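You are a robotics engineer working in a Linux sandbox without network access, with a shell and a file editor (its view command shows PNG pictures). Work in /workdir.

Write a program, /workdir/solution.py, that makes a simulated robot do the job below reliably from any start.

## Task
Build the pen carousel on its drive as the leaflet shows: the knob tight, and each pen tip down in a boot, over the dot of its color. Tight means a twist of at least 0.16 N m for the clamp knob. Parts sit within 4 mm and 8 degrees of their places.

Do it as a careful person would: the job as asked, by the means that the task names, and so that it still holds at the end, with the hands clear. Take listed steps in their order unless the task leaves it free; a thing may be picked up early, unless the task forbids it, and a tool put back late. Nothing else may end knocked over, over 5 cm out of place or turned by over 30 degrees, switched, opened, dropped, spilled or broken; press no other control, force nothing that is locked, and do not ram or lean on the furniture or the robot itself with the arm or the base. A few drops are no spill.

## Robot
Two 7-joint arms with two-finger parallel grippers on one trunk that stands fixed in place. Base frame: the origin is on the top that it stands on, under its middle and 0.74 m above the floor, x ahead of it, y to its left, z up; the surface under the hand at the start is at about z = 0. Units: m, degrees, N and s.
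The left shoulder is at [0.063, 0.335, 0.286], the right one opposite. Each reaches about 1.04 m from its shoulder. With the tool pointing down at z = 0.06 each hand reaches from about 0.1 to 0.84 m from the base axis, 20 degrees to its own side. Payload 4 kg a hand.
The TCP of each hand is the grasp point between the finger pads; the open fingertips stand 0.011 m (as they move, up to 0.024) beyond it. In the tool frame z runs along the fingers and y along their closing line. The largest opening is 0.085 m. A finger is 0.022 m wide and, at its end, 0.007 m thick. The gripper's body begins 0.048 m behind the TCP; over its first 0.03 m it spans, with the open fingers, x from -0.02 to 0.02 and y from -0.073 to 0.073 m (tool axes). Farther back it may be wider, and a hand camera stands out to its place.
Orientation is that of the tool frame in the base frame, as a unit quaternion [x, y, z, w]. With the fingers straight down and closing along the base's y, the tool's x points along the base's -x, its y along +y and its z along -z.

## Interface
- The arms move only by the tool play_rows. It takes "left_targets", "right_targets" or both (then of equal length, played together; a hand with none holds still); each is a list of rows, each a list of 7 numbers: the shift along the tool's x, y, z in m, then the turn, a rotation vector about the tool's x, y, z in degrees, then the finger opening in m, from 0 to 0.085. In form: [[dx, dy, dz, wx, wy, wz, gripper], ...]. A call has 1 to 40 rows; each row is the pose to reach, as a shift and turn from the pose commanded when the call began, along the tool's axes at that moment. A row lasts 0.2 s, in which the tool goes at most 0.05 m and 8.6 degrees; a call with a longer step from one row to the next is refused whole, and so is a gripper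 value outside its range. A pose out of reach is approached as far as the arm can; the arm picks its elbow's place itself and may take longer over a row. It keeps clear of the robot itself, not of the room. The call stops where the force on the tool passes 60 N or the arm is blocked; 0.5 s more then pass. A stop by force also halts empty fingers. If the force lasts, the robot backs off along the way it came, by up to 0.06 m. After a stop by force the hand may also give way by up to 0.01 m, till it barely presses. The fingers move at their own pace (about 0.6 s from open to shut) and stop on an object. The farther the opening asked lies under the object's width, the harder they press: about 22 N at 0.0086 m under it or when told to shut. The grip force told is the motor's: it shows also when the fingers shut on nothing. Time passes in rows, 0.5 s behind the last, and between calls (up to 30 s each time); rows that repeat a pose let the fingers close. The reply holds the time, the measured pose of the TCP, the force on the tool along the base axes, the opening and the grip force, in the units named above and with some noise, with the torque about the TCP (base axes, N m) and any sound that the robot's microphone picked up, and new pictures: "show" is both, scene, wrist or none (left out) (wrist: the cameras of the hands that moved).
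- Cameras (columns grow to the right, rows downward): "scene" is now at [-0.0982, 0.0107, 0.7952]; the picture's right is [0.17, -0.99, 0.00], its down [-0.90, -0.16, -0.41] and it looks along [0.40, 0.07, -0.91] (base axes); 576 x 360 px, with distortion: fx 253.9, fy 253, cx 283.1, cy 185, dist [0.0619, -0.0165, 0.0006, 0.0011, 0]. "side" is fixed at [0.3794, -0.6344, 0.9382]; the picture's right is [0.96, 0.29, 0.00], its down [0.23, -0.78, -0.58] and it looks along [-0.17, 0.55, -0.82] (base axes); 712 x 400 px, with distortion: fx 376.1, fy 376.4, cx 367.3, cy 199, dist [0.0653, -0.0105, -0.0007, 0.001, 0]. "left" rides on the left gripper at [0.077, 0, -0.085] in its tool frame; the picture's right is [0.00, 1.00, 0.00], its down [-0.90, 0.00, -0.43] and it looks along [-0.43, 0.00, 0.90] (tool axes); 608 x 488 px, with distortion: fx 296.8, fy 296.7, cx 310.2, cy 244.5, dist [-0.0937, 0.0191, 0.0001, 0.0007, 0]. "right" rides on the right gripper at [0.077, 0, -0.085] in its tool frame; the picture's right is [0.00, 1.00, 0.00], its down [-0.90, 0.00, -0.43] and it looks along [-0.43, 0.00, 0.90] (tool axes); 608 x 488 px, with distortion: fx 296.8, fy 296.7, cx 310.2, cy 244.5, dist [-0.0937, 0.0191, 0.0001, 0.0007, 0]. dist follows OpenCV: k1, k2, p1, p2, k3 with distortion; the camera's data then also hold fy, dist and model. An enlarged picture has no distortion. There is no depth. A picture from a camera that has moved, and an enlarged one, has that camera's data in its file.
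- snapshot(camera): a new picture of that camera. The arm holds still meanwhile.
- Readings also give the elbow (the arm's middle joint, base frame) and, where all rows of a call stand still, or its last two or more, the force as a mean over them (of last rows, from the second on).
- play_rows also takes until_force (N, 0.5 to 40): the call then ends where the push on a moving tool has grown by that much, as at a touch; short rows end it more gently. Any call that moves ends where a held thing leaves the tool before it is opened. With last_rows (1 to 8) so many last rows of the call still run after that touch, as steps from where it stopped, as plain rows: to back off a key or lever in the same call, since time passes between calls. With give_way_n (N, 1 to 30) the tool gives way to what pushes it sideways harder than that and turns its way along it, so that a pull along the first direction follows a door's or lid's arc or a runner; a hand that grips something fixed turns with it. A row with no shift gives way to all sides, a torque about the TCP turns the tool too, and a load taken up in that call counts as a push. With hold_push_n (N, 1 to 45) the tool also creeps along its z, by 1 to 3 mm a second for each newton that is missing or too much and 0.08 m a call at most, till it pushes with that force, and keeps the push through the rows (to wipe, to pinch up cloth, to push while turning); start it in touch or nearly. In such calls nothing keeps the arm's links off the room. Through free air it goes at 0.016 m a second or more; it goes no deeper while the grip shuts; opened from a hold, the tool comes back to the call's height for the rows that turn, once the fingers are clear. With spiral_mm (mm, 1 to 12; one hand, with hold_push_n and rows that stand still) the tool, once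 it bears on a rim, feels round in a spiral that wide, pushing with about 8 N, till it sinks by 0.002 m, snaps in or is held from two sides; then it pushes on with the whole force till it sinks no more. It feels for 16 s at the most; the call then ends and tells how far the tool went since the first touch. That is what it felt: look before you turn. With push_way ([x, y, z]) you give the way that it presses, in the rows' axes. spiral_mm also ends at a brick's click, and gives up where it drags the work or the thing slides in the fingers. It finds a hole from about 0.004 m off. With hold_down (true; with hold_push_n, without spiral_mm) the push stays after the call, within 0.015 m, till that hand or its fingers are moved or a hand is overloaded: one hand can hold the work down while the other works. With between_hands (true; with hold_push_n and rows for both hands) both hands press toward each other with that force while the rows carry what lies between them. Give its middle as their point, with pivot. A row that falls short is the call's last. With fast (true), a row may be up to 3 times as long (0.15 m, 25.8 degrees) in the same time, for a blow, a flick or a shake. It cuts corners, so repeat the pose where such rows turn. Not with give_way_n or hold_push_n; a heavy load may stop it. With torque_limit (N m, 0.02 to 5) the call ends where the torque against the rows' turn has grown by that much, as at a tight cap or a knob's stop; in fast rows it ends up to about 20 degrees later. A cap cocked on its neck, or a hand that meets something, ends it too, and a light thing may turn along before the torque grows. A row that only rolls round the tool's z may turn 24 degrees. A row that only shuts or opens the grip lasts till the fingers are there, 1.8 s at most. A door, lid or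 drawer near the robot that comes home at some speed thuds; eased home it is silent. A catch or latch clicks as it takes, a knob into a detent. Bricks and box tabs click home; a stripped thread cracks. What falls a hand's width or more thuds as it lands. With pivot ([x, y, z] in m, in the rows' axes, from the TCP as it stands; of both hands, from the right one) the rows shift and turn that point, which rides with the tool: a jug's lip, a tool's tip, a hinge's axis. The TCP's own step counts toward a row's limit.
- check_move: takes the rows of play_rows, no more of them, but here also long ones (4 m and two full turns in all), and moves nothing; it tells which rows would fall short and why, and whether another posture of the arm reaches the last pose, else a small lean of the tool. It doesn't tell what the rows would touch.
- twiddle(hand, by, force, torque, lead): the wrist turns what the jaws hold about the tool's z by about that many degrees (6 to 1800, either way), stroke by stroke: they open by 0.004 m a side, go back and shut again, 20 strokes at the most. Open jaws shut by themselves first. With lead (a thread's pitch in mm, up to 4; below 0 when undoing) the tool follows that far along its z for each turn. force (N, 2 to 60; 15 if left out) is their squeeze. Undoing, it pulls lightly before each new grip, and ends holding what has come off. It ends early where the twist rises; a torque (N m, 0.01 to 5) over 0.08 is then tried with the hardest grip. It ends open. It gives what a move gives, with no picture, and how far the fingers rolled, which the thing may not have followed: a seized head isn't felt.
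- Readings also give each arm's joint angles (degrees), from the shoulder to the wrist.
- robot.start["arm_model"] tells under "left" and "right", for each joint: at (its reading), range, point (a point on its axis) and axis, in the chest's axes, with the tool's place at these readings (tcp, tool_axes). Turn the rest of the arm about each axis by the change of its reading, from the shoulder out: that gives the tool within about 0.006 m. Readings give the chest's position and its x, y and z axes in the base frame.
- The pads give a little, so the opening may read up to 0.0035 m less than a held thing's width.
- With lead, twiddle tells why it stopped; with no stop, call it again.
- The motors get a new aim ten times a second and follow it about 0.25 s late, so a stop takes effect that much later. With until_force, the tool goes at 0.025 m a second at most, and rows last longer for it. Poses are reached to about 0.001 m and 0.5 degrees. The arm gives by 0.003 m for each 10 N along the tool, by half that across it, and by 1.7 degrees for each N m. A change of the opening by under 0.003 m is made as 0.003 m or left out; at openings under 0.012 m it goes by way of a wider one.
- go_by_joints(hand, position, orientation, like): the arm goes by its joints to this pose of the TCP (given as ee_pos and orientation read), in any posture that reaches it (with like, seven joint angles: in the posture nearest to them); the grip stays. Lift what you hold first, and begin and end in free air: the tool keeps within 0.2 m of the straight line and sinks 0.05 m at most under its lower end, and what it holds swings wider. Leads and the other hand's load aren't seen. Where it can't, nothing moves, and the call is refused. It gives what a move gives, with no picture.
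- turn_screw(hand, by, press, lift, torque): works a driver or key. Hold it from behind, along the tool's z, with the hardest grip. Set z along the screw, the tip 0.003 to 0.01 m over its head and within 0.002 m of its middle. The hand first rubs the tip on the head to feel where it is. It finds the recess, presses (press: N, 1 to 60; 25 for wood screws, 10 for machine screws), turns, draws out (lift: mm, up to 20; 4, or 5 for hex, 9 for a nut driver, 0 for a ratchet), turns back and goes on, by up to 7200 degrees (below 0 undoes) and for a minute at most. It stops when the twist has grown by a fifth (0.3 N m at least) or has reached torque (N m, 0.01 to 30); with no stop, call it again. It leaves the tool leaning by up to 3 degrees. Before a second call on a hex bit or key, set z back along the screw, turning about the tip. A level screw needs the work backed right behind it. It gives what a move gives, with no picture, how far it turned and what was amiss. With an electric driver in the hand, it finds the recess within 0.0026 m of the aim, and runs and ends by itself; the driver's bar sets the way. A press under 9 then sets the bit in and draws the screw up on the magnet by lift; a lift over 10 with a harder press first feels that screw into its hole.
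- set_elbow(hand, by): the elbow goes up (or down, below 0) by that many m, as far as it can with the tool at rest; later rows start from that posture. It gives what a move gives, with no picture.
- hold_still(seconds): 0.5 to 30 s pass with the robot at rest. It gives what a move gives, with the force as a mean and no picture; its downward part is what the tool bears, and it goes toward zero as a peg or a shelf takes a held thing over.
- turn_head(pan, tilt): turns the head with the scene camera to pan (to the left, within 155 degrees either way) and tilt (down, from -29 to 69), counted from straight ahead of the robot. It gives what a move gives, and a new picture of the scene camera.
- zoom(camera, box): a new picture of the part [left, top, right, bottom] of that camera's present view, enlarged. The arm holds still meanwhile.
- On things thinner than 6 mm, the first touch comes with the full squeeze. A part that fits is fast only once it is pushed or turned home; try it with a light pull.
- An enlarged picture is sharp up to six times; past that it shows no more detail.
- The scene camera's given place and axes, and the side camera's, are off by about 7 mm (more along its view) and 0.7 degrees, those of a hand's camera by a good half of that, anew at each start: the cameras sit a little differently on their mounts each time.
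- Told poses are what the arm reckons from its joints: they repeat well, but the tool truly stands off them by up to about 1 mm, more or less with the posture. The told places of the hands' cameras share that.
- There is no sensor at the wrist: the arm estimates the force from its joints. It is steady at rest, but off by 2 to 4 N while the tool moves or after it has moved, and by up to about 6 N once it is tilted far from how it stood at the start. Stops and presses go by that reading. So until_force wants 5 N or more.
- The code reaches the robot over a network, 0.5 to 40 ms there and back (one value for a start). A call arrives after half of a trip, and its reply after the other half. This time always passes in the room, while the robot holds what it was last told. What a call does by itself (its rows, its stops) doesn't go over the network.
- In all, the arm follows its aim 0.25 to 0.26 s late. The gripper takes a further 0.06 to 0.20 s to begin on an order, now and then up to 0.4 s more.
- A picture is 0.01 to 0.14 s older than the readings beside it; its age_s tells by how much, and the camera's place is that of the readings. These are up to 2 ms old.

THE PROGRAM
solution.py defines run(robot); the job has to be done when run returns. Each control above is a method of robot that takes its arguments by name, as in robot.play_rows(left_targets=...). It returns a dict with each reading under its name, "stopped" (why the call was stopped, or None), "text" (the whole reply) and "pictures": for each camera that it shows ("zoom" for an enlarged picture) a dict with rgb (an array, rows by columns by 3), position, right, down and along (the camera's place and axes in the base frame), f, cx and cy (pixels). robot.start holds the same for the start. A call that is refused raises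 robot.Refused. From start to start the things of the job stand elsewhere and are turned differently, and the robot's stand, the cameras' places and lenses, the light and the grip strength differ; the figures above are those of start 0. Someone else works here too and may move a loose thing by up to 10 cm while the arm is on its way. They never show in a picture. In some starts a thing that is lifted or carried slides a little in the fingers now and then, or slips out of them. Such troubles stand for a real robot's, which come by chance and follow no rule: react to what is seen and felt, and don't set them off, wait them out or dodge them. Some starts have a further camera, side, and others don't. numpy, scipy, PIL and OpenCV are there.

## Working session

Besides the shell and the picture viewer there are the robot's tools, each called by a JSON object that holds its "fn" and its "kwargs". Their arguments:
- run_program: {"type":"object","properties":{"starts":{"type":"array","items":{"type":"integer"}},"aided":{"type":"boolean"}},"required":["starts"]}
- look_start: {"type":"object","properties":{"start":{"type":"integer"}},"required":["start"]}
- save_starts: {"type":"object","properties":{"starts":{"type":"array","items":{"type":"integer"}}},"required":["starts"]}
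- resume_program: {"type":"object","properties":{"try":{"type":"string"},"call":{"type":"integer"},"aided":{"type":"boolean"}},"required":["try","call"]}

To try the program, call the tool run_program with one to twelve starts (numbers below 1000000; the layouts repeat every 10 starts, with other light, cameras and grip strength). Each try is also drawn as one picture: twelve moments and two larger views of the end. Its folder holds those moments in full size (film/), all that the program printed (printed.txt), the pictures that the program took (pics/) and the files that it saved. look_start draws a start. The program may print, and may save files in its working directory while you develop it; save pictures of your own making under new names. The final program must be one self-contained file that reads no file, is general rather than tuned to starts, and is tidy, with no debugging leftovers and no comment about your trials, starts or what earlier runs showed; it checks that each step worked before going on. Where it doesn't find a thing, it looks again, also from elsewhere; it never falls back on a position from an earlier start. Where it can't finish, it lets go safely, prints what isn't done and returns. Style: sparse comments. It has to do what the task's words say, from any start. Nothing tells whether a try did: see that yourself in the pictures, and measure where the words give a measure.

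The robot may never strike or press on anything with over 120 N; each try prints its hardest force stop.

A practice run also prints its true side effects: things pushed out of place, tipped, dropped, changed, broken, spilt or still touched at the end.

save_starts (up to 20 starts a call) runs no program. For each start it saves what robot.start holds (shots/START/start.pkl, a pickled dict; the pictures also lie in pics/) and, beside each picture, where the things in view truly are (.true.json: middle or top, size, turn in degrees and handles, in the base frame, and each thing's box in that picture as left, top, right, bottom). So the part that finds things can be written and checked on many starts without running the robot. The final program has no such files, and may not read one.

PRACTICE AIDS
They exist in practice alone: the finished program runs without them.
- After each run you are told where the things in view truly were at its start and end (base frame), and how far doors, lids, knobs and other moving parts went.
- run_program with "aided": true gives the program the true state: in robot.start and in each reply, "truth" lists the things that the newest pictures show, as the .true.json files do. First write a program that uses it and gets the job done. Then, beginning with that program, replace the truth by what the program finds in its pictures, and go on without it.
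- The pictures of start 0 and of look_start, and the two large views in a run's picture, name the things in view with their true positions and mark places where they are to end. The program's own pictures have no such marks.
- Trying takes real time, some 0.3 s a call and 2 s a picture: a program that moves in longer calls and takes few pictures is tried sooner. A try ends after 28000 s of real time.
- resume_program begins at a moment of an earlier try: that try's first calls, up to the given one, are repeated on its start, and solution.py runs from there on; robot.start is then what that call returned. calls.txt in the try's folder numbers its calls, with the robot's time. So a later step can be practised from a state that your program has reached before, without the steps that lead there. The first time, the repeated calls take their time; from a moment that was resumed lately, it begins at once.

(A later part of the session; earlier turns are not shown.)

```bash
cd /workdir && cat src/a_geom.py src/b_room.py src/c_view.py
```

```text
import contextlib
import copy
import functools
import itertools
import math
import re
from collections import Counter, deque, namedtuple

import cv2
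import numpy as np
from scipy import ndimage
from scipy.optimize import least_squares, linear_sum_assignment
from scipy.sparse.csgraph import dijkstra
from scipy.spatial.transform import Rotation

UP = np.array([0.0, 0.0, 1.0])


def rot(axis, degrees):
    """Rotation matrices about one axis; degrees may be an array."""
    a = np.radians(np.asarray(degrees, float))
    i = "xyz".index(axis)
    j, k = (i + 1) % 3, (i + 2) % 3
    m = np.zeros(a.shape + (3, 3))
    m[..., i, i] = 1
    m[..., j, j] = m[..., k, k] = np.cos(a)
    m[..., k, j] = np.sin(a)
    m[..., j, k] = -np.sin(a)
    return m


def tool_axes(azimuth, tilt=0.0, roll=0.0):
    """Fingers down, camera side toward azimuth; a tilt below 0 swings the fingertips that way."""
    return rot("z", azimuth) @ rot("x", roll) @ rot("y", tilt) @ np.diag([1.0, -1.0, -1.0])


def heading(degrees):
    a = np.radians(np.asarray(degrees, float))
    return np.stack([np.cos(a), np.sin(a), np.zeros_like(a)], -1)


def bearing(v):
    return np.degrees(np.arctan2(v[..., 1], v[..., 0]))


def wrap(degrees, period=360.0):
    return (degrees + period / 2) % period - period / 2


def unit(v):
    return v / np.maximum(np.linalg.norm(v, axis=-1, keepdims=True), 1e-12)


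def at_height(p, z):
    return np.array([p[0], p[1], z], float)


def apart(a, b):
    return float(np.hypot(a[0] - b[0], a[1] - b[1]))


class Kinematics:
    """The arm as a ball joint, an elbow and a ball joint."""

    def __init__(self, model, chest):
        points, axes = np.array(model["point"]), np.array(model["axis"])
        tcp, frame = np.array(model["tcp"]), np.array(model["tool_axes"]).T
        for j, angle in enumerate(model["at"]):
            back = Rotation.from_rotvec(-axes[j] * angle, degrees=True).as_matrix()
            points[j + 1:] = (points[j + 1:] - points[j]) @ back.T + points[j]
            axes[j + 1:] = axes[j + 1:] @ back.T
            tcp, frame = back @ (tcp - points[j]) + points[j], back @ frame
        self.sign = np.sign(axes.sum(1))
        self.shoulder = np.array([points[0, 0], points[0, 1], points[1, 2]]) + chest
        self.length = np.diff([points[1, 2], points[3, 2], points[5, 2], tcp[2]])
        self.frame = np.round(frame)
        self.range = np.array(model["range"])

    def forward(self, q):
        """Elbow, wrist, TCP and tool axes."""
        a = q * self.sign
        m = rot("z", a[..., 0]) @ rot("y", a[..., 1]) @ rot("z", a[..., 2])
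        elbow = self.shoulder + m[..., 2] * self.length[0]
        m = m @ rot("y", a[..., 3])
        wrist = elbow + m[..., 2] * self.length[1]
        m = m @ rot("z", a[..., 4]) @ rot("y", a[..., 5]) @ rot("z", a[..., 6])
        return elbow, wrist, wrist + m[..., 2] * self.length[2], m @ self.frame

    def inverse(self, p, axes, swivel):
        """Joint angles with the elbow that far from its highest place, and their room to the limits."""
        upper, fore, hand = self.length
        reach = p - hand * axes[..., 2] - self.shoulder
        far = np.linalg.norm(reach, axis=-1, keepdims=True)
        way = reach / far
        along = (upper ** 2 - fore ** 2 + far ** 2) / (2 * far)
        out = np.sqrt(np.maximum(upper ** 2 - along ** 2, 1e-8))
        top = unit(UP - way * way[..., 2:])
        s = np.radians(np.asarray(swivel, float))[..., None]
        elbow = along * way + out * (np.cos(s) * top + np.sin(s) * np.cross(way, top))
        z, lower = unit(elbow), unit(reach - elbow)
        y = unit(np.cross(z, lower))
        m = np.stack([np.cross(y, z), y, z], -1)
        bend = np.degrees(np.arccos(np.clip((z * lower).sum(-1), -1, 1))) * (along < upper)[..., 0]
        rest = np.swapaxes(m @ rot("y", bend), -1, -2) @ axes @ self.frame.T
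        a1, a2, a3 = self.ball(m, 2)
        a5, a6, a7 = self.ball(rest, 0)
        q = np.stack([a1, a2, a3, bend, a5, a6, a7], -1) * self.sign
        return q, np.minimum(q - self.range[:, 0], self.range[:, 1] - q)

    @staticmethod
    def ball(m, least):
        """The z-y-z angles of m, on the branch with the angle of that index within 90 degrees."""
        a = np.degrees([np.arctan2(m[..., 1, 2], m[..., 0, 2]), np.arccos(np.clip(m[..., 2, 2], -1, 1)),
                        np.arctan2(m[..., 2, 1], -m[..., 2, 0])])
        return np.where(np.abs(a[least]) > 90, [wrap(a[0] + 180), -a[1], wrap(a[2] + 180)], a)


LENS = np.array([0.077, 0.0, -0.085])
LENS_AXES = np.array([[0, 1, 0], [-0.903, 0, -0.43], [-0.43, 0, 0.903]])
CELL = 0.004
GRID = np.stack(np.meshgrid(np.arange(-0.2, 0.9, CELL), np.arange(-0.8, 0.8, CELL), [0.0], indexing="ij"), -1)[:, :, 0]


def fingertip(opening):
    """How far the fingertips stand beyond the TCP."""
    return math.sqrt(0.057 ** 2 - (opening / 2 - 0.0055) ** 2) - 0.0323


def hand_balls(opening):
    """Balls (x, y, z, radius) in the tool frame that make up the gripper and its camera."""
    tip, y = fingertip(opening), opening / 2
    side = [(x, y + 0.0035, tip - z, 0.0035) for x in (-0.008, 0, 0.008) for z in (0.003, 0.009, 0.016, 0.024, 0.033)]
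    side += [(x, y + 0.0085, tip - z, 0.005) for x in (-0.0065, 0, 0.0065) for z in (0.0115, 0.02, 0.03)]
    side += [(x, y + out, -z, 0.006) for x in (-0.009, 0.009)
             for out, z in ((0.008, 0.017), (0.019, 0.023), (0.029, 0.024))]
    side += [(0, y + out, -0.034, 0.016) for out in (0.012, 0.022)]
    side += [(0, out, -z, 0.023) for out, z in ((0.018, 0.07), (0.018, 0.085), (0.05, 0.062), (0.05, 0.08))]
    body = [(0, 0, -z, 0.05) for z in (0.125, 0.165, 0.21, 0.26)]
    body += [(-0.036, 0, -0.103, 0.026), (0.055, 0, -0.11, 0.026), (0.083, 0, -0.1, 0.028)]
    return np.vstack([side, np.array(side) * [1, -1, 1, 1], body])


def posed(balls, p, axes):
    centres = p[..., None, :] + balls[:, :3] @ np.swapaxes(axes, -1, -2)
    return np.concatenate([centres, np.broadcast_to(balls[:, 3:], centres.shape[:-1] + (1,))], -1)


def block(centre, top, radius=0.0, half=(0.0, 0.0), yaw=0.0):
    """An upright prism on a rectangle that is grown by radius."""
    return centre[0], centre[1], yaw, half[0], half[1], radius, top


def outside(prism, points):
    """Horizontal distance of points from a block, below 0 within its rounding."""
    x, y, yaw, length, width, radius, _ = prism
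    c, s = math.cos(math.radians(yaw)), math.sin(math.radians(yaw))
    dx, dy = points[..., 0] - x, points[..., 1] - y
    return np.hypot(np.maximum(np.abs(c * dx + s * dy) - length, 0),
                    np.maximum(np.abs(c * dy - s * dx) - width, 0)) - radius


def rim(prism, z):
    x, y, yaw, length, width, radius, _ = prism
    corners = np.array([[i * length, j * width, 0] for i in (-1, 1) for j in (-1, 1)])
    return [x, y, z] + (corners[:, None] + radius * heading(np.arange(0, 360, 30))).reshape(-1, 3) @ rot("z", yaw).T


class Room:
    """What stands where: the robot's own posts, the fixtures, the parts, and all ground not seen to be free."""

    def __init__(self):
        self.posts, self.fixtures, self.parts = [], [], []
        self.mast_plate = block((0.02, 0), 0.095, 0, (0.052, 0.028))
        self.rack, self.wall = None, 0.5
        self.to_unknown, self.unknown_top = np.zeros(GRID.shape[:2]), 0.2
        self.lean = np.zeros(GRID.shape[1])

    def enter_ground(self, free, drive):
        """Takes over a map of the free ground. The straight edge behind the drive is the leaflet, which leans back."""
        self.to_unknown, self.unknown_top = ndimage.distance_transform_edt(free) * CELL, 0.3
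        edge, behind = GRID[free.argmin(0), 0, 0], np.abs(GRID[0, :, 1] - drive[1]) < 0.21
        self.lean = 0.45 * (behind & (edge > np.median(edge[behind]) - 0.015))

    def blocks(self, skip):
        return self.fixtures + [b for part in self.parts if part not in skip for b in part.blocks()]

    def free_radius(self, points):
        cells = (points[..., :2] - GRID[0, 0, :2]) / CELL
        cells[..., 0] -= np.interp(points[..., 1], GRID[0, :, 1], self.lean) * points[..., 2] / CELL
        return ndimage.map_coordinates(self.to_unknown, cells.reshape(-1, 2).T, order=1).reshape(cells.shape[:-1])

    def gaps(self, balls, skip=()):
        """Distance of each ball from the nearest thing but the parts to skip, up to 0.05."""
        flat = balls.reshape(-1, 4)
        z, radius = flat[:, 2], flat[:, 3]
        gap = np.hypot(self.free_radius(flat), np.maximum(z - self.unknown_top, 0))
        gap = np.minimum(gap, np.minimum(self.wall - flat[:, 1], radius + 0.05))
        off_plate = np.maximum([outside(self.mast_plate, flat), np.abs(z - self.mast_plate[6]) - 0.01], 0)
        gap = np.minimum(gap, np.hypot(*off_plate))
        for prisms in (self.posts, self.blocks(skip)):
            low = np.flatnonzero(z - radius < max([b[6] for b in prisms], default=0) + 0.05)
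            near, least = flat[low], gap[low]
            for prism in prisms:
                across, over = outside(prism, near), near[:, 2] - prism[6]
                least = np.minimum(least, np.hypot(np.maximum(across, 0), np.maximum(over, 0)))
            gap[low] = least
        return (gap - radius).reshape(balls.shape[:-1])


DRIVE_TOP, DOT_RING, DOT_RADIUS = 0.0263, 0.067, 0.0075
HIDDEN = 9.0
Maps = namedtuple("Maps", "mat wood relative tint")


def patch(centre, half, step):
    """Points of a level square, indexed by x and y."""
    line = np.arange(-round(half / step), round(half / step) + 1) * step
    return np.stack(np.meshgrid(line, line, [0.0], indexing="ij"), -1)[:, :, 0] + centre


def sample(image, pixels, border=0):
    flat = np.asarray(pixels, np.float32).reshape(-1, pixels.shape[-2], 2)
    values = cv2.remap(image, flat, None, cv2.INTER_LINEAR, borderValue=(border,) * 4)
    return values.reshape(pixels.shape[:-1] + image.shape[2:])


class View:
    """An enlarged picture of a hand camera; mount corrects the told place of the camera."""

    def __init__(self, picture, offset, mount, hand, palette=None):
        self.raw, self.palette = np.asarray(picture["rgb"]), palette
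        told = np.array([picture[key] for key in ("right", "down", "along")]).T
        self.told = picture["position"] - offset, Rotation.from_matrix(told).as_matrix()
        self.focal, self.middle = picture["f"], np.array([picture["cx"], picture["cy"]])
        self.size, self.hand = np.array(self.raw.shape[1::-1]), hand
        self.correct(mount)

    @property
    def rgb(self):
        return self.raw.astype(np.float32)

    @property
    @functools.lru_cache(3)
    def soft(self):
        """The smoothed picture, in units of its grain."""
        soft = cv2.GaussianBlur(np.sqrt(self.rgb + 6), (0, 0), 1.0)
        return soft / max(float(np.median(np.linalg.norm(soft[2:] - soft[:-2], axis=-1))), 0.04)

    @property
    @functools.lru_cache(3)
    def maps(self):
        return self.palette.read(self)

    def correct(self, mount):
        place, axes = self.told
        self.place, self.axes = place + axes @ mount[:3], axes @ Rotation.from_rotvec(mount[3:]).as_matrix()

    def depth(self, points):
        return np.maximum((points - self.place) @ self.axes[:, 2], 1e-3)

    def pixel(self, points):
        return (points - self.place) @ self.axes[:, :2] * (self.focal / self.depth(points))[..., None] + self.middle

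    def ground(self, pixels, z):
        rays = (np.asarray(pixels) - self.middle) / self.focal @ self.axes[:, :2].T + self.axes[:, 2]
        return self.place + rays * ((z - self.place[2]) / np.minimum(rays[..., 2:], -0.05))

    def across(self, point):
        """The two directions in which a shift of that point shows."""
        ray = unit(point - self.place)
        side = unit(np.cross(self.axes[:, 1], ray))
        return np.array([side, np.cross(ray, side)])

    def at(self, image, points, border=0):
        return sample(image, self.pixel(points), border)

    def cover(self, solids=()):
        """For each pixel the top of the hand or of the highest of these convex sets of points there, else -1."""
        tops = np.full(self.raw.shape[:2], -1, np.float32)
        for points in sorted(solids, key=lambda points: points[:, 2].max()):
            points = points[self.depth(points) > 0.03]
            if len(points) > 2:
                outline = cv2.convexHull(np.round(np.clip(self.pixel(points), -1e4, 1e4)).astype(np.int32))
                cv2.fillConvexPoly(tops, outline, float(points[:, 2].max()))
        balls = self.hand[self.depth(self.hand[:, :3]) > 0.08]
        for pixel, radius in zip(self.pixel(balls[:, :3]), (balls[:, 3] + 0.0015) / self.depth(balls[:, :3])):
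            cv2.circle(tops, tuple(np.round(pixel).astype(int).tolist()), int(radius * self.focal), HIDDEN, -1)
        return tops


def dot_places(drive):
    """The dots of a drive at (x, y, z, yaw)."""
    return drive[:3] + DOT_RING * heading(drive[3] + 45 * np.arange(8))


def spot_drive(view):
    """The likeliest ring of eight dots on a white plate, and how clear it is."""
    step = 0.0015
    points = patch(view.ground(view.size / 2, DRIVE_TOP), min(0.24, 110 / view.focal), step)
    pale = view.at(view.rgb.min(2), points)
    radius = np.linalg.norm(patch(0, 0.012, step), axis=-1)
    core, rim = [cv2.filter2D(pale, -1, (k / k.sum()).astype(np.float32))
                 for k in (radius < 0.0055, (radius > 0.0085) & (radius < 0.0115))]
    dot = np.clip((rim - core) / (rim + 20), 0, 0.5)
    best = (0.0, None)
    for yaw in np.arange(-22.5, 22.5, 2.5):
        shifts = np.round(DOT_RING / step * heading(yaw + 45 * np.arange(8))[:, :2]).astype(int)
        score = np.sort([np.roll(dot, tuple(-s), (0, 1)) for s in shifts], 0)[:3].mean(0)
        cell = np.unravel_index(score.argmax(), score.shape)
        if score[cell] > best[0]:
            best = float(score[cell]), np.append(points[cell], yaw)
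    return best


def find_dots(view, drive):
    """Number, pixel, colour and the plate's colour for each dot that shows whole."""
    found = []
    for k, place in enumerate(dot_places(drive)):
        points = patch(place, 0.016, 0.00025)
        rgb = view.at(view.rgb, points)
        pale = cv2.GaussianBlur(rgb.min(2), (0, 0), 1.5)
        white, dark = np.percentile(pale, 70), np.median(pale[52:77, 52:77])
        labels = ndimage.label(pale < (white + dark) / 2)[0]
        inside = labels == labels[64, 64]
        if not labels[64, 64] or dark > 0.75 * white:
            continue
        middle = points[inside].mean(0)
        radius = np.linalg.norm(points - middle, axis=-1)
        size = math.sqrt(inside.sum() / math.pi) * 0.00025
        if abs(size - DOT_RADIUS) < 0.0007 and radius[inside].max() < size + 0.0007:
            plate = np.median(rgb[(radius > 0.009) & (radius < 0.011)], 0)
            found.append((k, view.pixel(middle), np.median(rgb[radius < 0.005], 0), plate))
    return found


def calibrate(views, drive):
    """Fits the drive's pose and the camera's mount to the dots in several views; also gives these and the error."""
    def pose(x):
        return np.array([x[0], x[1], DRIVE_TOP, x[2]])

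    def errors(x):
        misses = [x[3:] / 0.08]
        for view, found in dots:
            view.correct(x[3:])
            places = dot_places(pose(x))[[dot[0] for dot in found]]
            off = view.pixel(places) - [dot[1] for dot in found]
            misses.append((off * view.depth(places)[:, None] / view.focal).ravel() * 1000)
        return np.concatenate(misses)

    x = np.r_[drive[[0, 1, 3]], np.zeros(6)]
    guesses = [np.append(spot[:3], x[2] + wrap(spot[3] - x[2], 45)) if score > 0.25 else drive
               for score, spot in map(spot_drive, views)]
    for _ in range(2):
        dots = [(view, found) for view, found in zip(views, map(find_dots, views, guesses)) if len(found) >= 4]
        fit = least_squares(errors, x, x_scale=[1, 1, 500] + [1] * 6, loss="soft_l1", f_scale=0.5)
        x, guesses = fit.x, [pose(fit.x)] * len(views)
        for view in views:
            view.correct(x[3:])
    return pose(x), x[3:], [dot for _, found in dots for dot in found], float(np.sqrt(np.mean(fit.fun ** 2)))


def chroma(rgb):
    """Log colour ratios as complex numbers: the angle is the hue."""
    red, green, blue = np.moveaxis(np.log(rgb + 3), -1, 0)
    return red - green + 1j * (blue - green)


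def ramp(value, start, end):
    return np.clip((value - start) / (end - start), 0, 1).astype(np.float32)


def mismatch(colour, others):
    """How unlike a colour is to each of the others, all relative to the mat's brightness."""
    a, b = chroma(60 * np.asarray(colour)), chroma(60 * np.asarray(others))
    hue = np.abs(np.angle(a / (b + 1e-6))) * np.minimum(np.minimum(np.abs(a), np.abs(b)), 1)
    strength = np.log((np.ptp(colour) + 0.1) / (np.ptp(others, axis=-1) + 0.1))
    vivid = ramp(np.abs(a), 0.25, 0.6) - ramp(np.abs(b), 0.25, 0.6)
    return np.sqrt((1.5 * hue) ** 2 + (0.5 * strength) ** 2 + (0.8 * vivid) ** 2)


def tint_of(tone, brightness):
    """A unit vector of the hue's cosine and sine, darkness and paleness."""
    vivid, pale = ramp(np.abs(tone + 0.05 - 0.13j), 0.33, 0.6), ramp(brightness, 0.85, 1.35)
    hue = np.angle(tone)
    return unit(np.stack([vivid * np.cos(hue), vivid * np.sin(hue), (1 - vivid) * (1 - pale), (1 - vivid) * pale], -1))


class Palette:
    """How one camera shows the drive's plate, its dots and the mat."""

    def __init__(self, survey, dots):
        plate = np.median([dot[3] / dot[3].mean() for dot in dots if dot[3].max() < 250] or [np.ones(3)], 0)
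        self.balance = (1 / plate).astype(np.float32)
        pixels = chroma(np.array([view.raw[::8, ::8] for view in survey]) * self.balance)
        self.mat = complex(np.median(pixels.real), np.median(pixels.imag))
        self.dots = 2.6 * np.array([np.median([dot[2] / dot[3] for dot in dots if dot[0] == k], 0) for k in range(8)])

    def read(self, view):
        """How far each pixel is mat or wood, its colour relative to the mat's brightness, and its tint."""
        rgb = cv2.GaussianBlur(view.rgb, (0, 0), max(0.8, view.focal / 900)) * self.balance
        tone = chroma(rgb)
        along = tone / self.mat
        plain = (np.abs(along.real - 1) < 0.6) & (np.abs(along.imag) < 0.3)
        small = cv2.resize(np.dstack([plain, plain * along.real, plain * rgb.mean(2)]).astype(np.float32), (38, 30),
                           interpolation=cv2.INTER_AREA)
        small = cv2.GaussianBlur(small, (0, 0), view.focal / 300) + 0.02 * small.mean((0, 1)) + [1e-5, 1e-5, 8e-4]
        local = cv2.resize(small[..., 1:] / small[..., :1], rgb.shape[1::-1])
        level = along.real / local[..., 0]
        mat = ramp(level, 0.3, 0.65) * ramp(level, 2.0, 1.55) * ramp(np.abs(along.imag), 0.7, 0.35)
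        wood = ramp(np.cos(np.angle(tone) + 0.85), 0.7, 0.85) * ramp(np.abs(tone), 0.15, 0.25)
        relative = (rgb / local[..., 1:]).astype(np.float32)
        return Maps(mat, wood, relative, (tint_of(tone, relative.mean(2)) * (1 - mat)[..., None]).astype(np.float32))
```

```bash
cd /workdir && cat src/d_parts.py
```

```text
SOCKETS = 42 * heading(45 * np.arange(8))[:, :2]
# A part is made of frusta (x, y, low, low radius, high, high radius) in mm, from the middle of its bottom.
SHAPES = {name: np.array(frusta) / 1000 for name, frusta in {
    "wheel": [(0, 0, 0, 55, 4, 55), (0, 0, 4, 14, 24, 14)] + [(x, y, 4, 10.5, 12, 10.5) for x, y in SOCKETS],
    "boot": [(0, 0, 0, 7.6, 18.7, 7.9)],
    "sleeve": [(0, 0, 0, 12.5, 17, 12.5)],
    "guide": [(0, 0, 0, 33, 4, 33), (0, 0, 4, 14, 20, 14)] + [(x, y, 0, 11, 5, 11) for x, y in SOCKETS],
    "knob": [(0, 0, 0, 7.5, 12, 7.5), (0, 0, 12, 14.6, 24, 14.6)],
    "pen": [(0, 0, 0, 0.6, 11.7, 3.1), (0, 0, 11.7, 3.1, 16.7, 6), (0, 0, 16.7, 6, 33, 6), (0, 0, 33, 8.2, 36, 8.2),
            (0, 0, 36, 6, 55, 6)]}.items()}
# Further sharp rims (x, y, height, radius) in mm.
RIMS = {"boot": [(0, 0, 17.7, 4.8)], "sleeve": [(0, 0, 17, 8.9)], "guide": [(x, y, 5, 7.3) for x, y in SOCKETS]}
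TINTS = {kind: unit(np.array(tint)) for kind, tint in {
    "wheel": (-0.1, 0.4, 1, 0), "boot": (1, -0.12, 0, 0), "sleeve": (0, 0, 0.3, 1), "guide": (0, 0, 0, 1),
    "knob": (-0.1, 0.4, 1, 0)}.items()}
ROUND = heading(np.arange(0, 360, 7.5))
COLLAR, UNSURE = 0.0345, 0.35


def lying(way):
    """Axes of a part whose top points along a bearing."""
    return rot("z", way) @ rot("y", 90)


class Part:
    def __init__(self, kind, p, axes, dot=None):
        self.kind, self.p, self.axes, self.dot = kind, np.array(p, float), axes, dot
        self.shape = SHAPES[kind]
        self.height, self.radius = self.shape[:, 4].max(), self.shape[:, 3].max()
        self.large = kind in ("wheel", "guide")
        self.score, self.support, self.fitted, self.unlike = 1.0, 0.0, False, np.zeros(8)

    def along(self, distance):
        return self.p + distance * self.axes[:, 2]

    @property
    def middle(self):
        """The middle of the part; of a pen, that of its coloured barrel."""
        return self.along(COLLAR if self.kind == "pen" else self.height / 2)

    def place(self, points):
        return self.p + points @ self.axes.T

    def solids(self):
        """The two rims of each thin slice."""
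        slices = []
        for x, y, low, r, high, s in self.shape:
            rims = np.linspace([x, y, low] + r * ROUND, [x, y, high] + s * ROUND, math.ceil((high - low) / 0.006) + 1)
            slices += [self.place(np.vstack(pair)) for pair in zip(rims, rims[1:])]
        return slices

    def blocks(self):
        flat = math.hypot(*self.axes[:2, 2])
        prisms = []
        for x, y, low, r, high, s in self.shape:
            a, b = self.place(np.array([[x, y, low], [x, y, high]]))
            radius = max(r, s) if flat < 0.7 else (r + s) / 2
            top = max(a[2], b[2]) + radius * flat
            half, rounding = (apart(a, b) / 2, radius * (flat > 0.7)), radius * (flat <= 0.7)
            prisms.append(block((a + b) / 2, top, rounding, half, bearing(b - a)))
        return prisms

    def balls(self):
        balls = [(x, y, z, max(r, s)) for x, y, low, r, high, s in self.shape if r < 0.03
                 for z in np.linspace(low, high, 5)[1::2]]
        return np.column_stack([self.place(np.array(balls)[:, :3]), np.array(balls)[:, 3]])

    def core(self, share=0.6):
        """Points within the part's coloured body, at that share of its radius."""
        return self.place(np.array([[x, y, z] + share * min(r, s) * way
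                                    for x, y, low, r, high, s in self.shape if r > 0.001
                                    for z in np.linspace(low + 0.001, high - 0.001, int((high - low) / 0.006) + 1)
                                    for way in ROUND[::8]]))

    def overlaps(self, other):
        return apart(self.middle, other.middle) < 0.11 and any(
            (outside(prism, b.core()) <= 0).any() for a, b in ((self, other), (other, self)) for prism in a.blocks())

    def moved(self, p, axes):
        """The part carried along with a frame."""
        part = copy.copy(self)
        part.p, part.axes = p + axes @ self.p, axes @ self.axes
        return part

    def within(self, p, axes):
        """The part as seen from a frame."""
        return self.moved(-axes.T @ p, axes.T)

    def turned(self, axes, middle):
        """The part with these axes and that middle."""
        turn = axes @ self.axes.T
        return self.moved(middle - turn @ self.middle, turn)

    def flipped(self):
        return self.turned(self.axes @ rot("x", 180), self.middle)


def ring(radius, near, far, count=16, centre=(0, 0)):
    """Template points (x, y, height on the near side, height on the far side) in mm."""
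    return [(centre[0] + x, centre[1] + y, near, far) for x, y, _ in radius * heading(np.arange(count) * 360 / count)]


def strip(xs, ys, z):
    return [(x, y, z, z) for x in xs for y in ys]


# Kind, its points of one colour, those round them, and turns to try.
TEMPLATES = [
    ("wheel", ring(50, 2, 4) + ring(28, 4, 4, 8), ring(61, 0, 4, 24), [0]),
    ("guide", ring(28, 4, 4) + [p for c in SOCKETS for p in ring(8.7, 5, 5, 4, c)],
     ring(57, 0, 5, 24) + ring(42, 2, 2, 8), np.arange(0, 45, 5)),
    ("pen", strip(np.linspace(-11, 25, 10), (-3.5, 0, 3.5), 8.5) + strip([7], (-6.5, 6.5), 8.5),
     strip((-15, -9, -3, 1, 14, 20, 25), (-9.5, 9.5), 8.5) + strip((-24, -19, 31, 33), (-4, 0, 4), 8.5),
     np.arange(0, 360, 12)),
    ("knob", ring(12, 11, 24) + ring(6, 24, 24, 6), ring(18.5, 6, 24), [0]),
    ("sleeve", ring(10.7, 17, 17), ring(15.5, 0, 17) + ring(5, 17, 17, 8), [0]),
    ("boot", ring(6.3, 3, 19, 8) + ring(6.7, 19, 19, 8), ring(11, 0, 19), [0])]


def template_points(view, centres, points, turn):
    points = np.array(points) / 1000
    offsets = points[:, :2] @ rot("z", turn)[:2, :2].T
    far = (centres[:, :2] - view.place[:2]) @ offsets.T > 0
    heights = np.where(far, points[:, 3], points[:, 2])
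    return centres[:, None] + np.dstack([np.broadcast_to(offsets, far.shape + (2,)), heights])


def match(view, seen, centres, kind, inner, outer, turn):
    """How well the template fits at each centre: one colour within, and others, mostly mat, round it."""
    pixels = [view.pixel(template_points(view, centres, points, turn)) for points in (inner, outer)]
    shown = [sample(seen, where) for where in pixels]
    tints = [sample(view.maps.tint, where) for where in pixels]
    own = unit((tints[0] * shown[0][..., None]).sum(1))
    within, around = [(np.clip(np.einsum("ijk,ik->ij", t, own), 0, 1) * s).sum(1) / (s.sum(1) + 1e-6)
                      for t, s in zip(tints, shown)]
    on_mat = (sample(view.maps.mat, pixels[1]) * shown[1]).sum(1) / (shown[1].sum(1) + 1e-6)
    hidden = 0.4 * (1 - shown[0].mean(1)) + 0.15 * (1 - shown[1].mean(1))
    score = within - around - hidden - 2 * np.maximum(0.45 - on_mat, 0)
    if kind == "pen":
        tip = view.pixel(template_points(view, centres, strip((-23, -20.5, -18), [0], 7), turn))
        metal = np.maximum(1 - sample(view.maps.mat, tip), 0.6 * (1 - sample(seen, tip)))
        return score - 0.25 * (1 - metal.mean(1))
    return score - 2 * np.maximum(0.8 - own @ TINTS[kind], 0)


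def detect(view, cover, prisms, kinds=SHAPES):
    """Possible parts in their usual poses on the mat, outside these blocks."""
    seen = (cover < 0).astype(np.float32)
    points = patch(view.ground(view.size / 2, 0), min(0.28, 150 / view.focal), 0.0015)
    free = np.all([outside(prism, points) > 0.002 for prism in prisms], 0)
    solid = view.at((1 - view.maps.mat) * seen, points + 0.008 * UP)
    bulk = ndimage.uniform_filter(solid, 31)
    near = ndimage.binary_closing(solid > 0.5, iterations=7) & (bulk < 0.85)
    lattice = np.indices(solid.shape)
    found = []
    for kind, inner, outer, turns in TEMPLATES:
        model = Part(kind, [-0.0275, 0, 0.0082], lying(0)) if kind == "pen" else Part(kind, np.zeros(3), np.eye(3))
        if model.large:
            wide = (bulk > 0.75) & (ndimage.uniform_filter(solid, 85) < 0.85)
            cells = np.argwhere(free & wide & (lattice % 2 == 0).all(0))
        else:
            cells = np.argwhere(free & near & ((lattice.sum(0) % 2 == 0) | (len(turns) == 1)))
        if kind not in kinds or not len(cells):
            continue
        centres = points[tuple(cells.T)]
        scores = np.array([match(view, seen, centres, kind, inner, outer, turn) for turn in turns])
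        best = scores.max(0)
        while best.max() > 0.62:
            i = best.argmax()
            found.append(model.moved(centres[i], rot("z", turns[scores[:, i].argmax()])))
            found[-1].score = best[i]
            best[np.linalg.norm(centres - centres[i], axis=1) < 1.3 * model.radius] = 0
    return found


def edges(view, part):
    """Points and directions of the part's edges that it doesn't hide itself."""
    eye = part.axes.T @ (view.place - part.p)
    points, ways, owners = [], [], []

    def add(places, directions, owner):
        points.append(places)
        ways.append(np.broadcast_to(directions, places.shape))
        owners.extend([owner] * len(places))

    def add_rim(x, y, z, radius, owner):
        angles = np.linspace(0, 360, int(min(radius, 0.03) * 4000) + 4, endpoint=False)
        add([x, y, z] + radius * heading(angles), heading(angles + 90), owner)

    for i, (x, y, low, r, high, s) in enumerate(part.shape):
        add_rim(x, y, low, r, i)
        add_rim(x, y, high, s, i)
        toward = eye - [x, y, low]
        level_with_eye = r + (s - r) / (high - low) * toward[2]
        spread = math.degrees(math.acos(np.clip(level_with_eye / math.hypot(*toward[:2]), -1, 1)))
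        for way in heading(bearing(toward) + np.array([-spread, spread])) if spread > 45 else []:
            a, b = [x, y, low] + r * way, [x, y, high] + s * way
            add(np.linspace(a, b, int((high - low) / 0.0012) + 2)[1:-1], unit(b - a), i)
    if eye[2] > abs(eye[0]) + abs(eye[1]):
        for x, y, z, radius in np.reshape(RIMS.get(part.kind, []), (-1, 4)) / 1000:
            add_rim(x, y, z, radius, -1)
    for angle in (0, 90, 180, 270) if part.large else []:
        side = heading(angle + 90)
        add(part.height * UP + 0.00615 * heading(angle) + np.linspace(-0.005, 0.005, 9)[:, None] * side, side, -1)
    points, ways, owners = np.vstack(points), np.vstack(ways), np.array(owners)
    steps = np.array([0, 0.5, 1, 2, 4, 7, 11, 16, 22, 30]) / 1000
    rays = points[:, None] + unit(eye - points)[:, None] * steps[:, None]
    hidden = np.zeros(len(points), bool)
    for i, (x, y, low, r, high, s) in enumerate(part.shape):
        z = rays[..., 2]
        radius = r + (s - r) * np.clip((z - low) / (high - low), 0, 1)
        depth = np.minimum(radius - np.hypot(rays[..., 0] - x, rays[..., 1] - y), np.minimum(z - low, high - z))
        hidden |= (owners >= 0) & ((depth > 0.0001).any(1) | ((depth[:, 0] > -0.0001) & (owners != i)))
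    return part.place(points[~hidden]), ways[~hidden] @ part.axes.T


def edge_profiles(view, cover, points, ways, steps):
    """The points that show, their normals in the picture, and the edge strength at these steps along them."""
    if len(points):
        shown = view.at(cover, points[None], HIDDEN)[0] < points[:, 2] + 0.0015
        points, ways = points[shown], ways[shown]
    if len(points) < 12:
        return points, None, None
    pixels = view.pixel(points)
    tangents = unit(view.pixel(points + 1e-4 * ways) - pixels)
    normals = tangents[:, ::-1] * [1, -1]
    lines = pixels[:, None] + normals[:, None] * steps[:, None]
    slope = sum(sample(view.soft, lines + (normals + k * tangents)[:, None])
                - sample(view.soft, lines + (k * tangents - normals)[:, None]) for k in (-1.5, 0, 1.5))
    clear = sample(cover, lines, HIDDEN) < points[:, 2:] + 0.0015
    return points, normals, np.linalg.norm(slope, axis=-1) / 3 * clear


def fit_edges(sights, model, shifts, turns, pivot, reaches=(0.004, 0.002, 0.001, 0.0007)):
    """The shift and turn that lay a model's edges on those in the sights, and the share of them that agree.

    A sight is a view with its cover; model gives the edges for a view, shift and turn."""
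    p, axes, support = np.zeros(3), np.eye(3), 0.0
    scales = [view.focal / view.depth(pivot) for view, _ in sights]
    pixel = 1 / np.mean(scales)
    for reach in np.maximum(reaches, 3 * pixel):
        steps, centre = np.linspace(-reach, reach, 33), p + axes @ pivot
        slopes, strength = [], []
        for (view, cover), scale in zip(sights, scales):
            points, normals, profiles = edge_profiles(view, cover, *model(view, p, axes), steps * scale)
            if profiles is not None:
                motions = [np.broadcast_to(v, points.shape) for v in shifts]
                motions += [np.cross(w, points - centre) for w in turns]
                moves = view.pixel(points + 1e-4 * np.array(motions)) - view.pixel(points)
                slopes.append((moves * normals).sum(2).T / (1e-4 * scale))
                strength.append(profiles)
        if not slopes:
            return p, axes, 0.0
        slopes, strength = np.vstack(slopes), np.vstack(strength)
        peaks = (strength >= ndimage.maximum_filter1d(strength, 3, axis=1)) * strength ** 2 / (strength ** 2 + 16)
        peaks[:, [0, -1]] = 0
        x, stiff = np.zeros(slopes.shape[1]), np.diag([0.01] * len(shifts) + [2e-5] * len(turns))
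        for width in reach * np.array([0.7, 0.5, 0.35, 0.25, 0.2, 0.2]):
            weights = peaks * np.exp(-0.5 * ((steps - (slopes @ x)[:, None]) / max(width, 0.8 * pixel)) ** 2)
            weights /= weights.sum(1, keepdims=True) + 0.1
            x = np.linalg.solve(slopes.T * weights.sum(1) @ slopes + stiff, slopes.T @ weights @ steps)
        turn = Rotation.from_rotvec(x[len(shifts):] @ np.reshape(turns, (-1, 3))).as_matrix()
        p, axes = centre + x[:len(shifts)] @ np.array(shifts) + turn @ (p - centre), turn @ axes
        near = np.abs(steps - (slopes @ x)[:, None]) < max(0.0005, 1.1 * pixel)
        support = float((peaks * near).max(1).mean())
    return p, axes, support


def fit_part(sights, part, shifts, turns=(), **options):
    p, axes, support = fit_edges(sights, lambda view, *pose: edges(view, part.moved(*pose)), shifts, turns,
                                 part.middle, **options)
    part = part.moved(p, axes)
    part.support = support
    return part


def turned_to_fit(view, cover, part):
    """A wheel or guide turned so that its sockets and its square hole lie on those in the picture."""
    def strength(angle):
        points, ways = edges(view, Part(part.kind, part.p, part.axes @ rot("z", angle)))
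        off_axis = np.abs(np.linalg.norm(np.cross(points - part.p, part.axes[:, 2]), axis=1) - 0.042) < 0.0112
        profiles = edge_profiles(view, cover, points[off_axis], ways[off_axis], np.linspace(-1.5, 1.5, 7))[2]
        return 0 if profiles is None else np.minimum(profiles.max(1), 6).mean()

    angle = max(np.arange(0, 45, 1.5), key=strength)
    round_hole = [part.place(part.height * UP + 0.0072 * heading(angle + a + np.arange(0, 360, 90))) for a in (0, 45)]
    flats, corners = [view.at(view.rgb, points[None]).mean() for points in round_hole]
    return part.turned(part.axes @ rot("z", angle + 45 * (flats < corners)), part.middle)


def refine(sights, part):
    """A resting part, shifted and turned level until it fits its edges."""
    level = np.eye(3)[:2]
    if abs(part.axes[2, 2]) < 0.9:
        return fit_part(sights, part, level, [UP, unit(np.cross(UP, part.axes[:, 2]))] if part.kind == "pen" else [UP])
    if not part.large:
        return fit_part(sights, part, level)
    part = turned_to_fit(*sights[0], fit_part(sights, part, level, reaches=(0.004, 0.002)))
    return fit_part(sights, part, level, [UP], reaches=(0.002, 0.001, 0.0007))


def openness(sights, boot):
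    """Above 0 where the boot's top shows a hole or its bottom shows none, below 0 for the reverse."""
    votes = 0.0
    for view, _ in sights:
        facing = unit(view.place - boot.middle) @ boot.axes[:, 2]
        end = boot.height * (facing > 0) * UP
        hole, wall = [np.median(view.at(view.rgb, boot.place(end + r * ROUND)[None])[..., 0]) + 3
                      for r in (0.0025, 0.0062)]
        votes += facing ** 3 * np.clip(4 * (0.75 - hole / wall), -1, 1)
    return votes


def pointedness(sights, pen):
    """Above 0 where the pen's nib shows at its own end or none at the other, below 0 for the reverse."""
    votes = 0.0
    for sight, (sign, guess) in itertools.product(sights, ((1, pen), (-1, pen.flipped()))):
        points, ways = edges(sight[0], guess)
        nib = (points - guess.p) @ guess.axes[:, 2] < 0.0135
        support = fit_edges([sight], lambda _, p, axes: (points[nib] + p, ways[nib]), sight[0].across(guess.p), [],
                            guess.p, (0.002, 0.001))[2]
        votes += sign * (support - 0.7) * (support > 0)
    return votes


def wrong_way(sights, part):
    """Whether a part's ends are in truth the other way round."""
    if part.kind in ("pen", "boot"):
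        return (pointedness if part.kind == "pen" else openness)(sights, part) < 0
    return part.kind == "sleeve" and part.axes[2, 2] < 0


def fit_held_pen(sights, pen, closing):
    """A pen between the fingers; one seen from the side may also have swung in them, or point the other way."""
    def fits(guess):
        shifted = fit_part(sights, guess, shifts, [ray])
        pitched = fit_part(sights, shifted, shifts, [closing, ray], reaches=(0.002, 0.001, 0.0007, 0.0005))
        return shifted, fit_part(sights, pitched, np.eye(3), [closing, ray], reaches=(0.001, 0.0007, 0.0005, 0.0005))

    ray, pinch = unit(pen.middle - sights[0][0].place), pen.along(0.047)
    shifts = [closing, np.cross(closing, ray)]
    shifted, best = fits(pen)
    if best.support < 0.78 and abs(ray @ pen.axes[:, 2]) < 0.6:
        swings = Rotation.from_rotvec(np.outer([-12, 12, -24, 24], closing), degrees=True).as_matrix()
        guesses = [pen.moved(pinch - swing @ pinch, swing) for swing in swings] + [pen.flipped()]
        best = max((fits(guess)[1] for guess in guesses), key=lambda fit: fit.support)
    return best if best.support > 0.78 else shifted


def unlike_dots(sights, pen):
    """How unlike the pen's barrel is to each dot."""
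    unlike = []
    for view, cover in sights:
        aside = unit(np.cross(pen.axes[:, 2], view.place - pen.middle))
        points = pen.along(np.linspace(0.019, 0.052, 24)[:, None])[:, None] + np.outer([-0.003, 0, 0.003], aside)
        shown = view.at(cover, points, HIDDEN) < points[..., 2]
        if shown.any():
            unlike.append(mismatch(np.median(view.at(view.maps.relative, points)[shown], 0), view.palette.dots))
    return np.mean(unlike or [np.ones(8)], 0)


def locate(sights, likeness, part, spot, guesses):
    """A part near a spot, however it lies, from views of several sides with their maps of its colour; or None."""
    step, bulk = 0.002, 0.4 * part.radius
    grid = patch(at_height(spot, 0), 0.085, step)[:, :, None] + np.arange(-0.01, 0.125, step)[:, None] * UP
    volume = np.mean([np.where(view.at(cover, grid, HIDDEN) > grid[..., 2] + 0.002, UNSURE, view.at(like, grid))
                      for (view, cover), like in zip(sights, likeness)], 0) * (grid[..., 2] >= 0)

    def agreement(points):
        cells = np.round((points - grid[0, 0, 0]) / step).astype(int)
        return volume.ravel()[np.ravel_multi_index(np.moveaxis(cells, -1, 0), volume.shape, "clip")].mean(-1)

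    centres = grid.reshape(-1, 3)[np.argsort(-ndimage.gaussian_filter(volume, bulk / step).ravel())[:750:3]]
    frames = rot("z", 137.508 * np.arange(400)) @ rot("y", np.degrees(np.arccos(np.linspace(1, -1, 400))))
    skin = (part.core(0.85) - part.middle) @ part.axes
    scores = np.array([agreement(centres[:, None] + skin @ frame.T) for frame in frames])
    guesses = list(guesses)
    for _ in range(8 if part.large else 20):
        i, j = np.unravel_index(scores.argmax(), scores.shape)
        guesses.append(part.turned(frames[i], centres[j]))
        near = np.linalg.norm(centres - centres[j], axis=1) < 2.5 * bulk
        scores[np.ix_(frames[:, :, 2] @ frames[i, :, 2] > 0.92, near)] = 0
    fits = []
    for guess in guesses:
        guess = fit_part(sights, guess, np.eye(3), guess.axes.T[:2], reaches=(0.005, 0.003, 0.002))
        guess = turned_to_fit(*sights[0], guess) if part.large else guess
        fits.append(fit_part(sights, guess, np.eye(3), guess.axes.T[:2 + part.large], reaches=(0.002, 0.001, 0.0007)))
        fits[-1].score = agreement(fits[-1].core(0.85))
    best = max(fits, key=lambda fit: fit.support + fit.score)
    print("   locate", part.kind, best.middle, best.axes[:, 2].round(2), "support %.2f colour %.2f" % (best.support, best.score), "open %.2f" % openness(sights, best))  # DEV
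    if best.support < 0.5 or best.score < 0.58:
        return None
    return best.flipped() if wrong_way(sights, best) else best


def sticking_out(sights, likeness, pen, rack, spot):
    """A pen of which only an end shows from under the rack near a spot, or None."""
    points, offsets = patch(at_height(spot, pen.radius), 0.06, 0.001), patch(0, 0.036, 0.001)
    signs = [(view.at(cover, points, HIDDEN) < 0) * view.at((like > 0.5) - 0.4 * view.maps.mat + 0.14, points)
             for (view, cover), like in zip(sights, likeness)]
    evidence, guesses = np.mean(signs, 0) * (outside(rack, points) > 0.002), []
    for way in range(0, 360, 8):
        guess = pen.turned(lying(way), np.zeros(3))
        outline = np.any([outside(prism, offsets) <= 0 for prism in guess.blocks()], 0)
        area = cv2.filter2D(evidence, -1, outline.astype(np.float32)) * (outside(rack, points) < 0.01)
        guesses.append(guess.moved(points[np.unravel_index(area.argmax(), area.shape)], np.eye(3)))
        guesses[-1].score = area.max() / 250
    fits = [refine(sights, guess) for guess in sorted(guesses, key=lambda guess: -guess.score)[:16]]
    best = max(fits, key=lambda fit: fit.support + fit.score)
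    print("   sticking", "%s %d %.0f %.2f;" % (best.middle[:2], bearing(best.axes[:, 2]), best.score * 250, best.support))  # DEV
    return best if best.support + best.score > 0.7 and best.score > 0.01 else None


def pick_out(candidates):
    """The best candidates that don't overlap; a large part outweighs the small ones that it explains."""
    bonus = {"wheel": 0.3, "guide": 0.3, "pen": 0.12, "knob": 0.1}
    parts = []
    for part in sorted(candidates, key=lambda c: -c.score - bonus.get(c.kind, 0)):
        if not any(part.overlaps(other) for other in parts):
            parts.append(part)
    return parts
```

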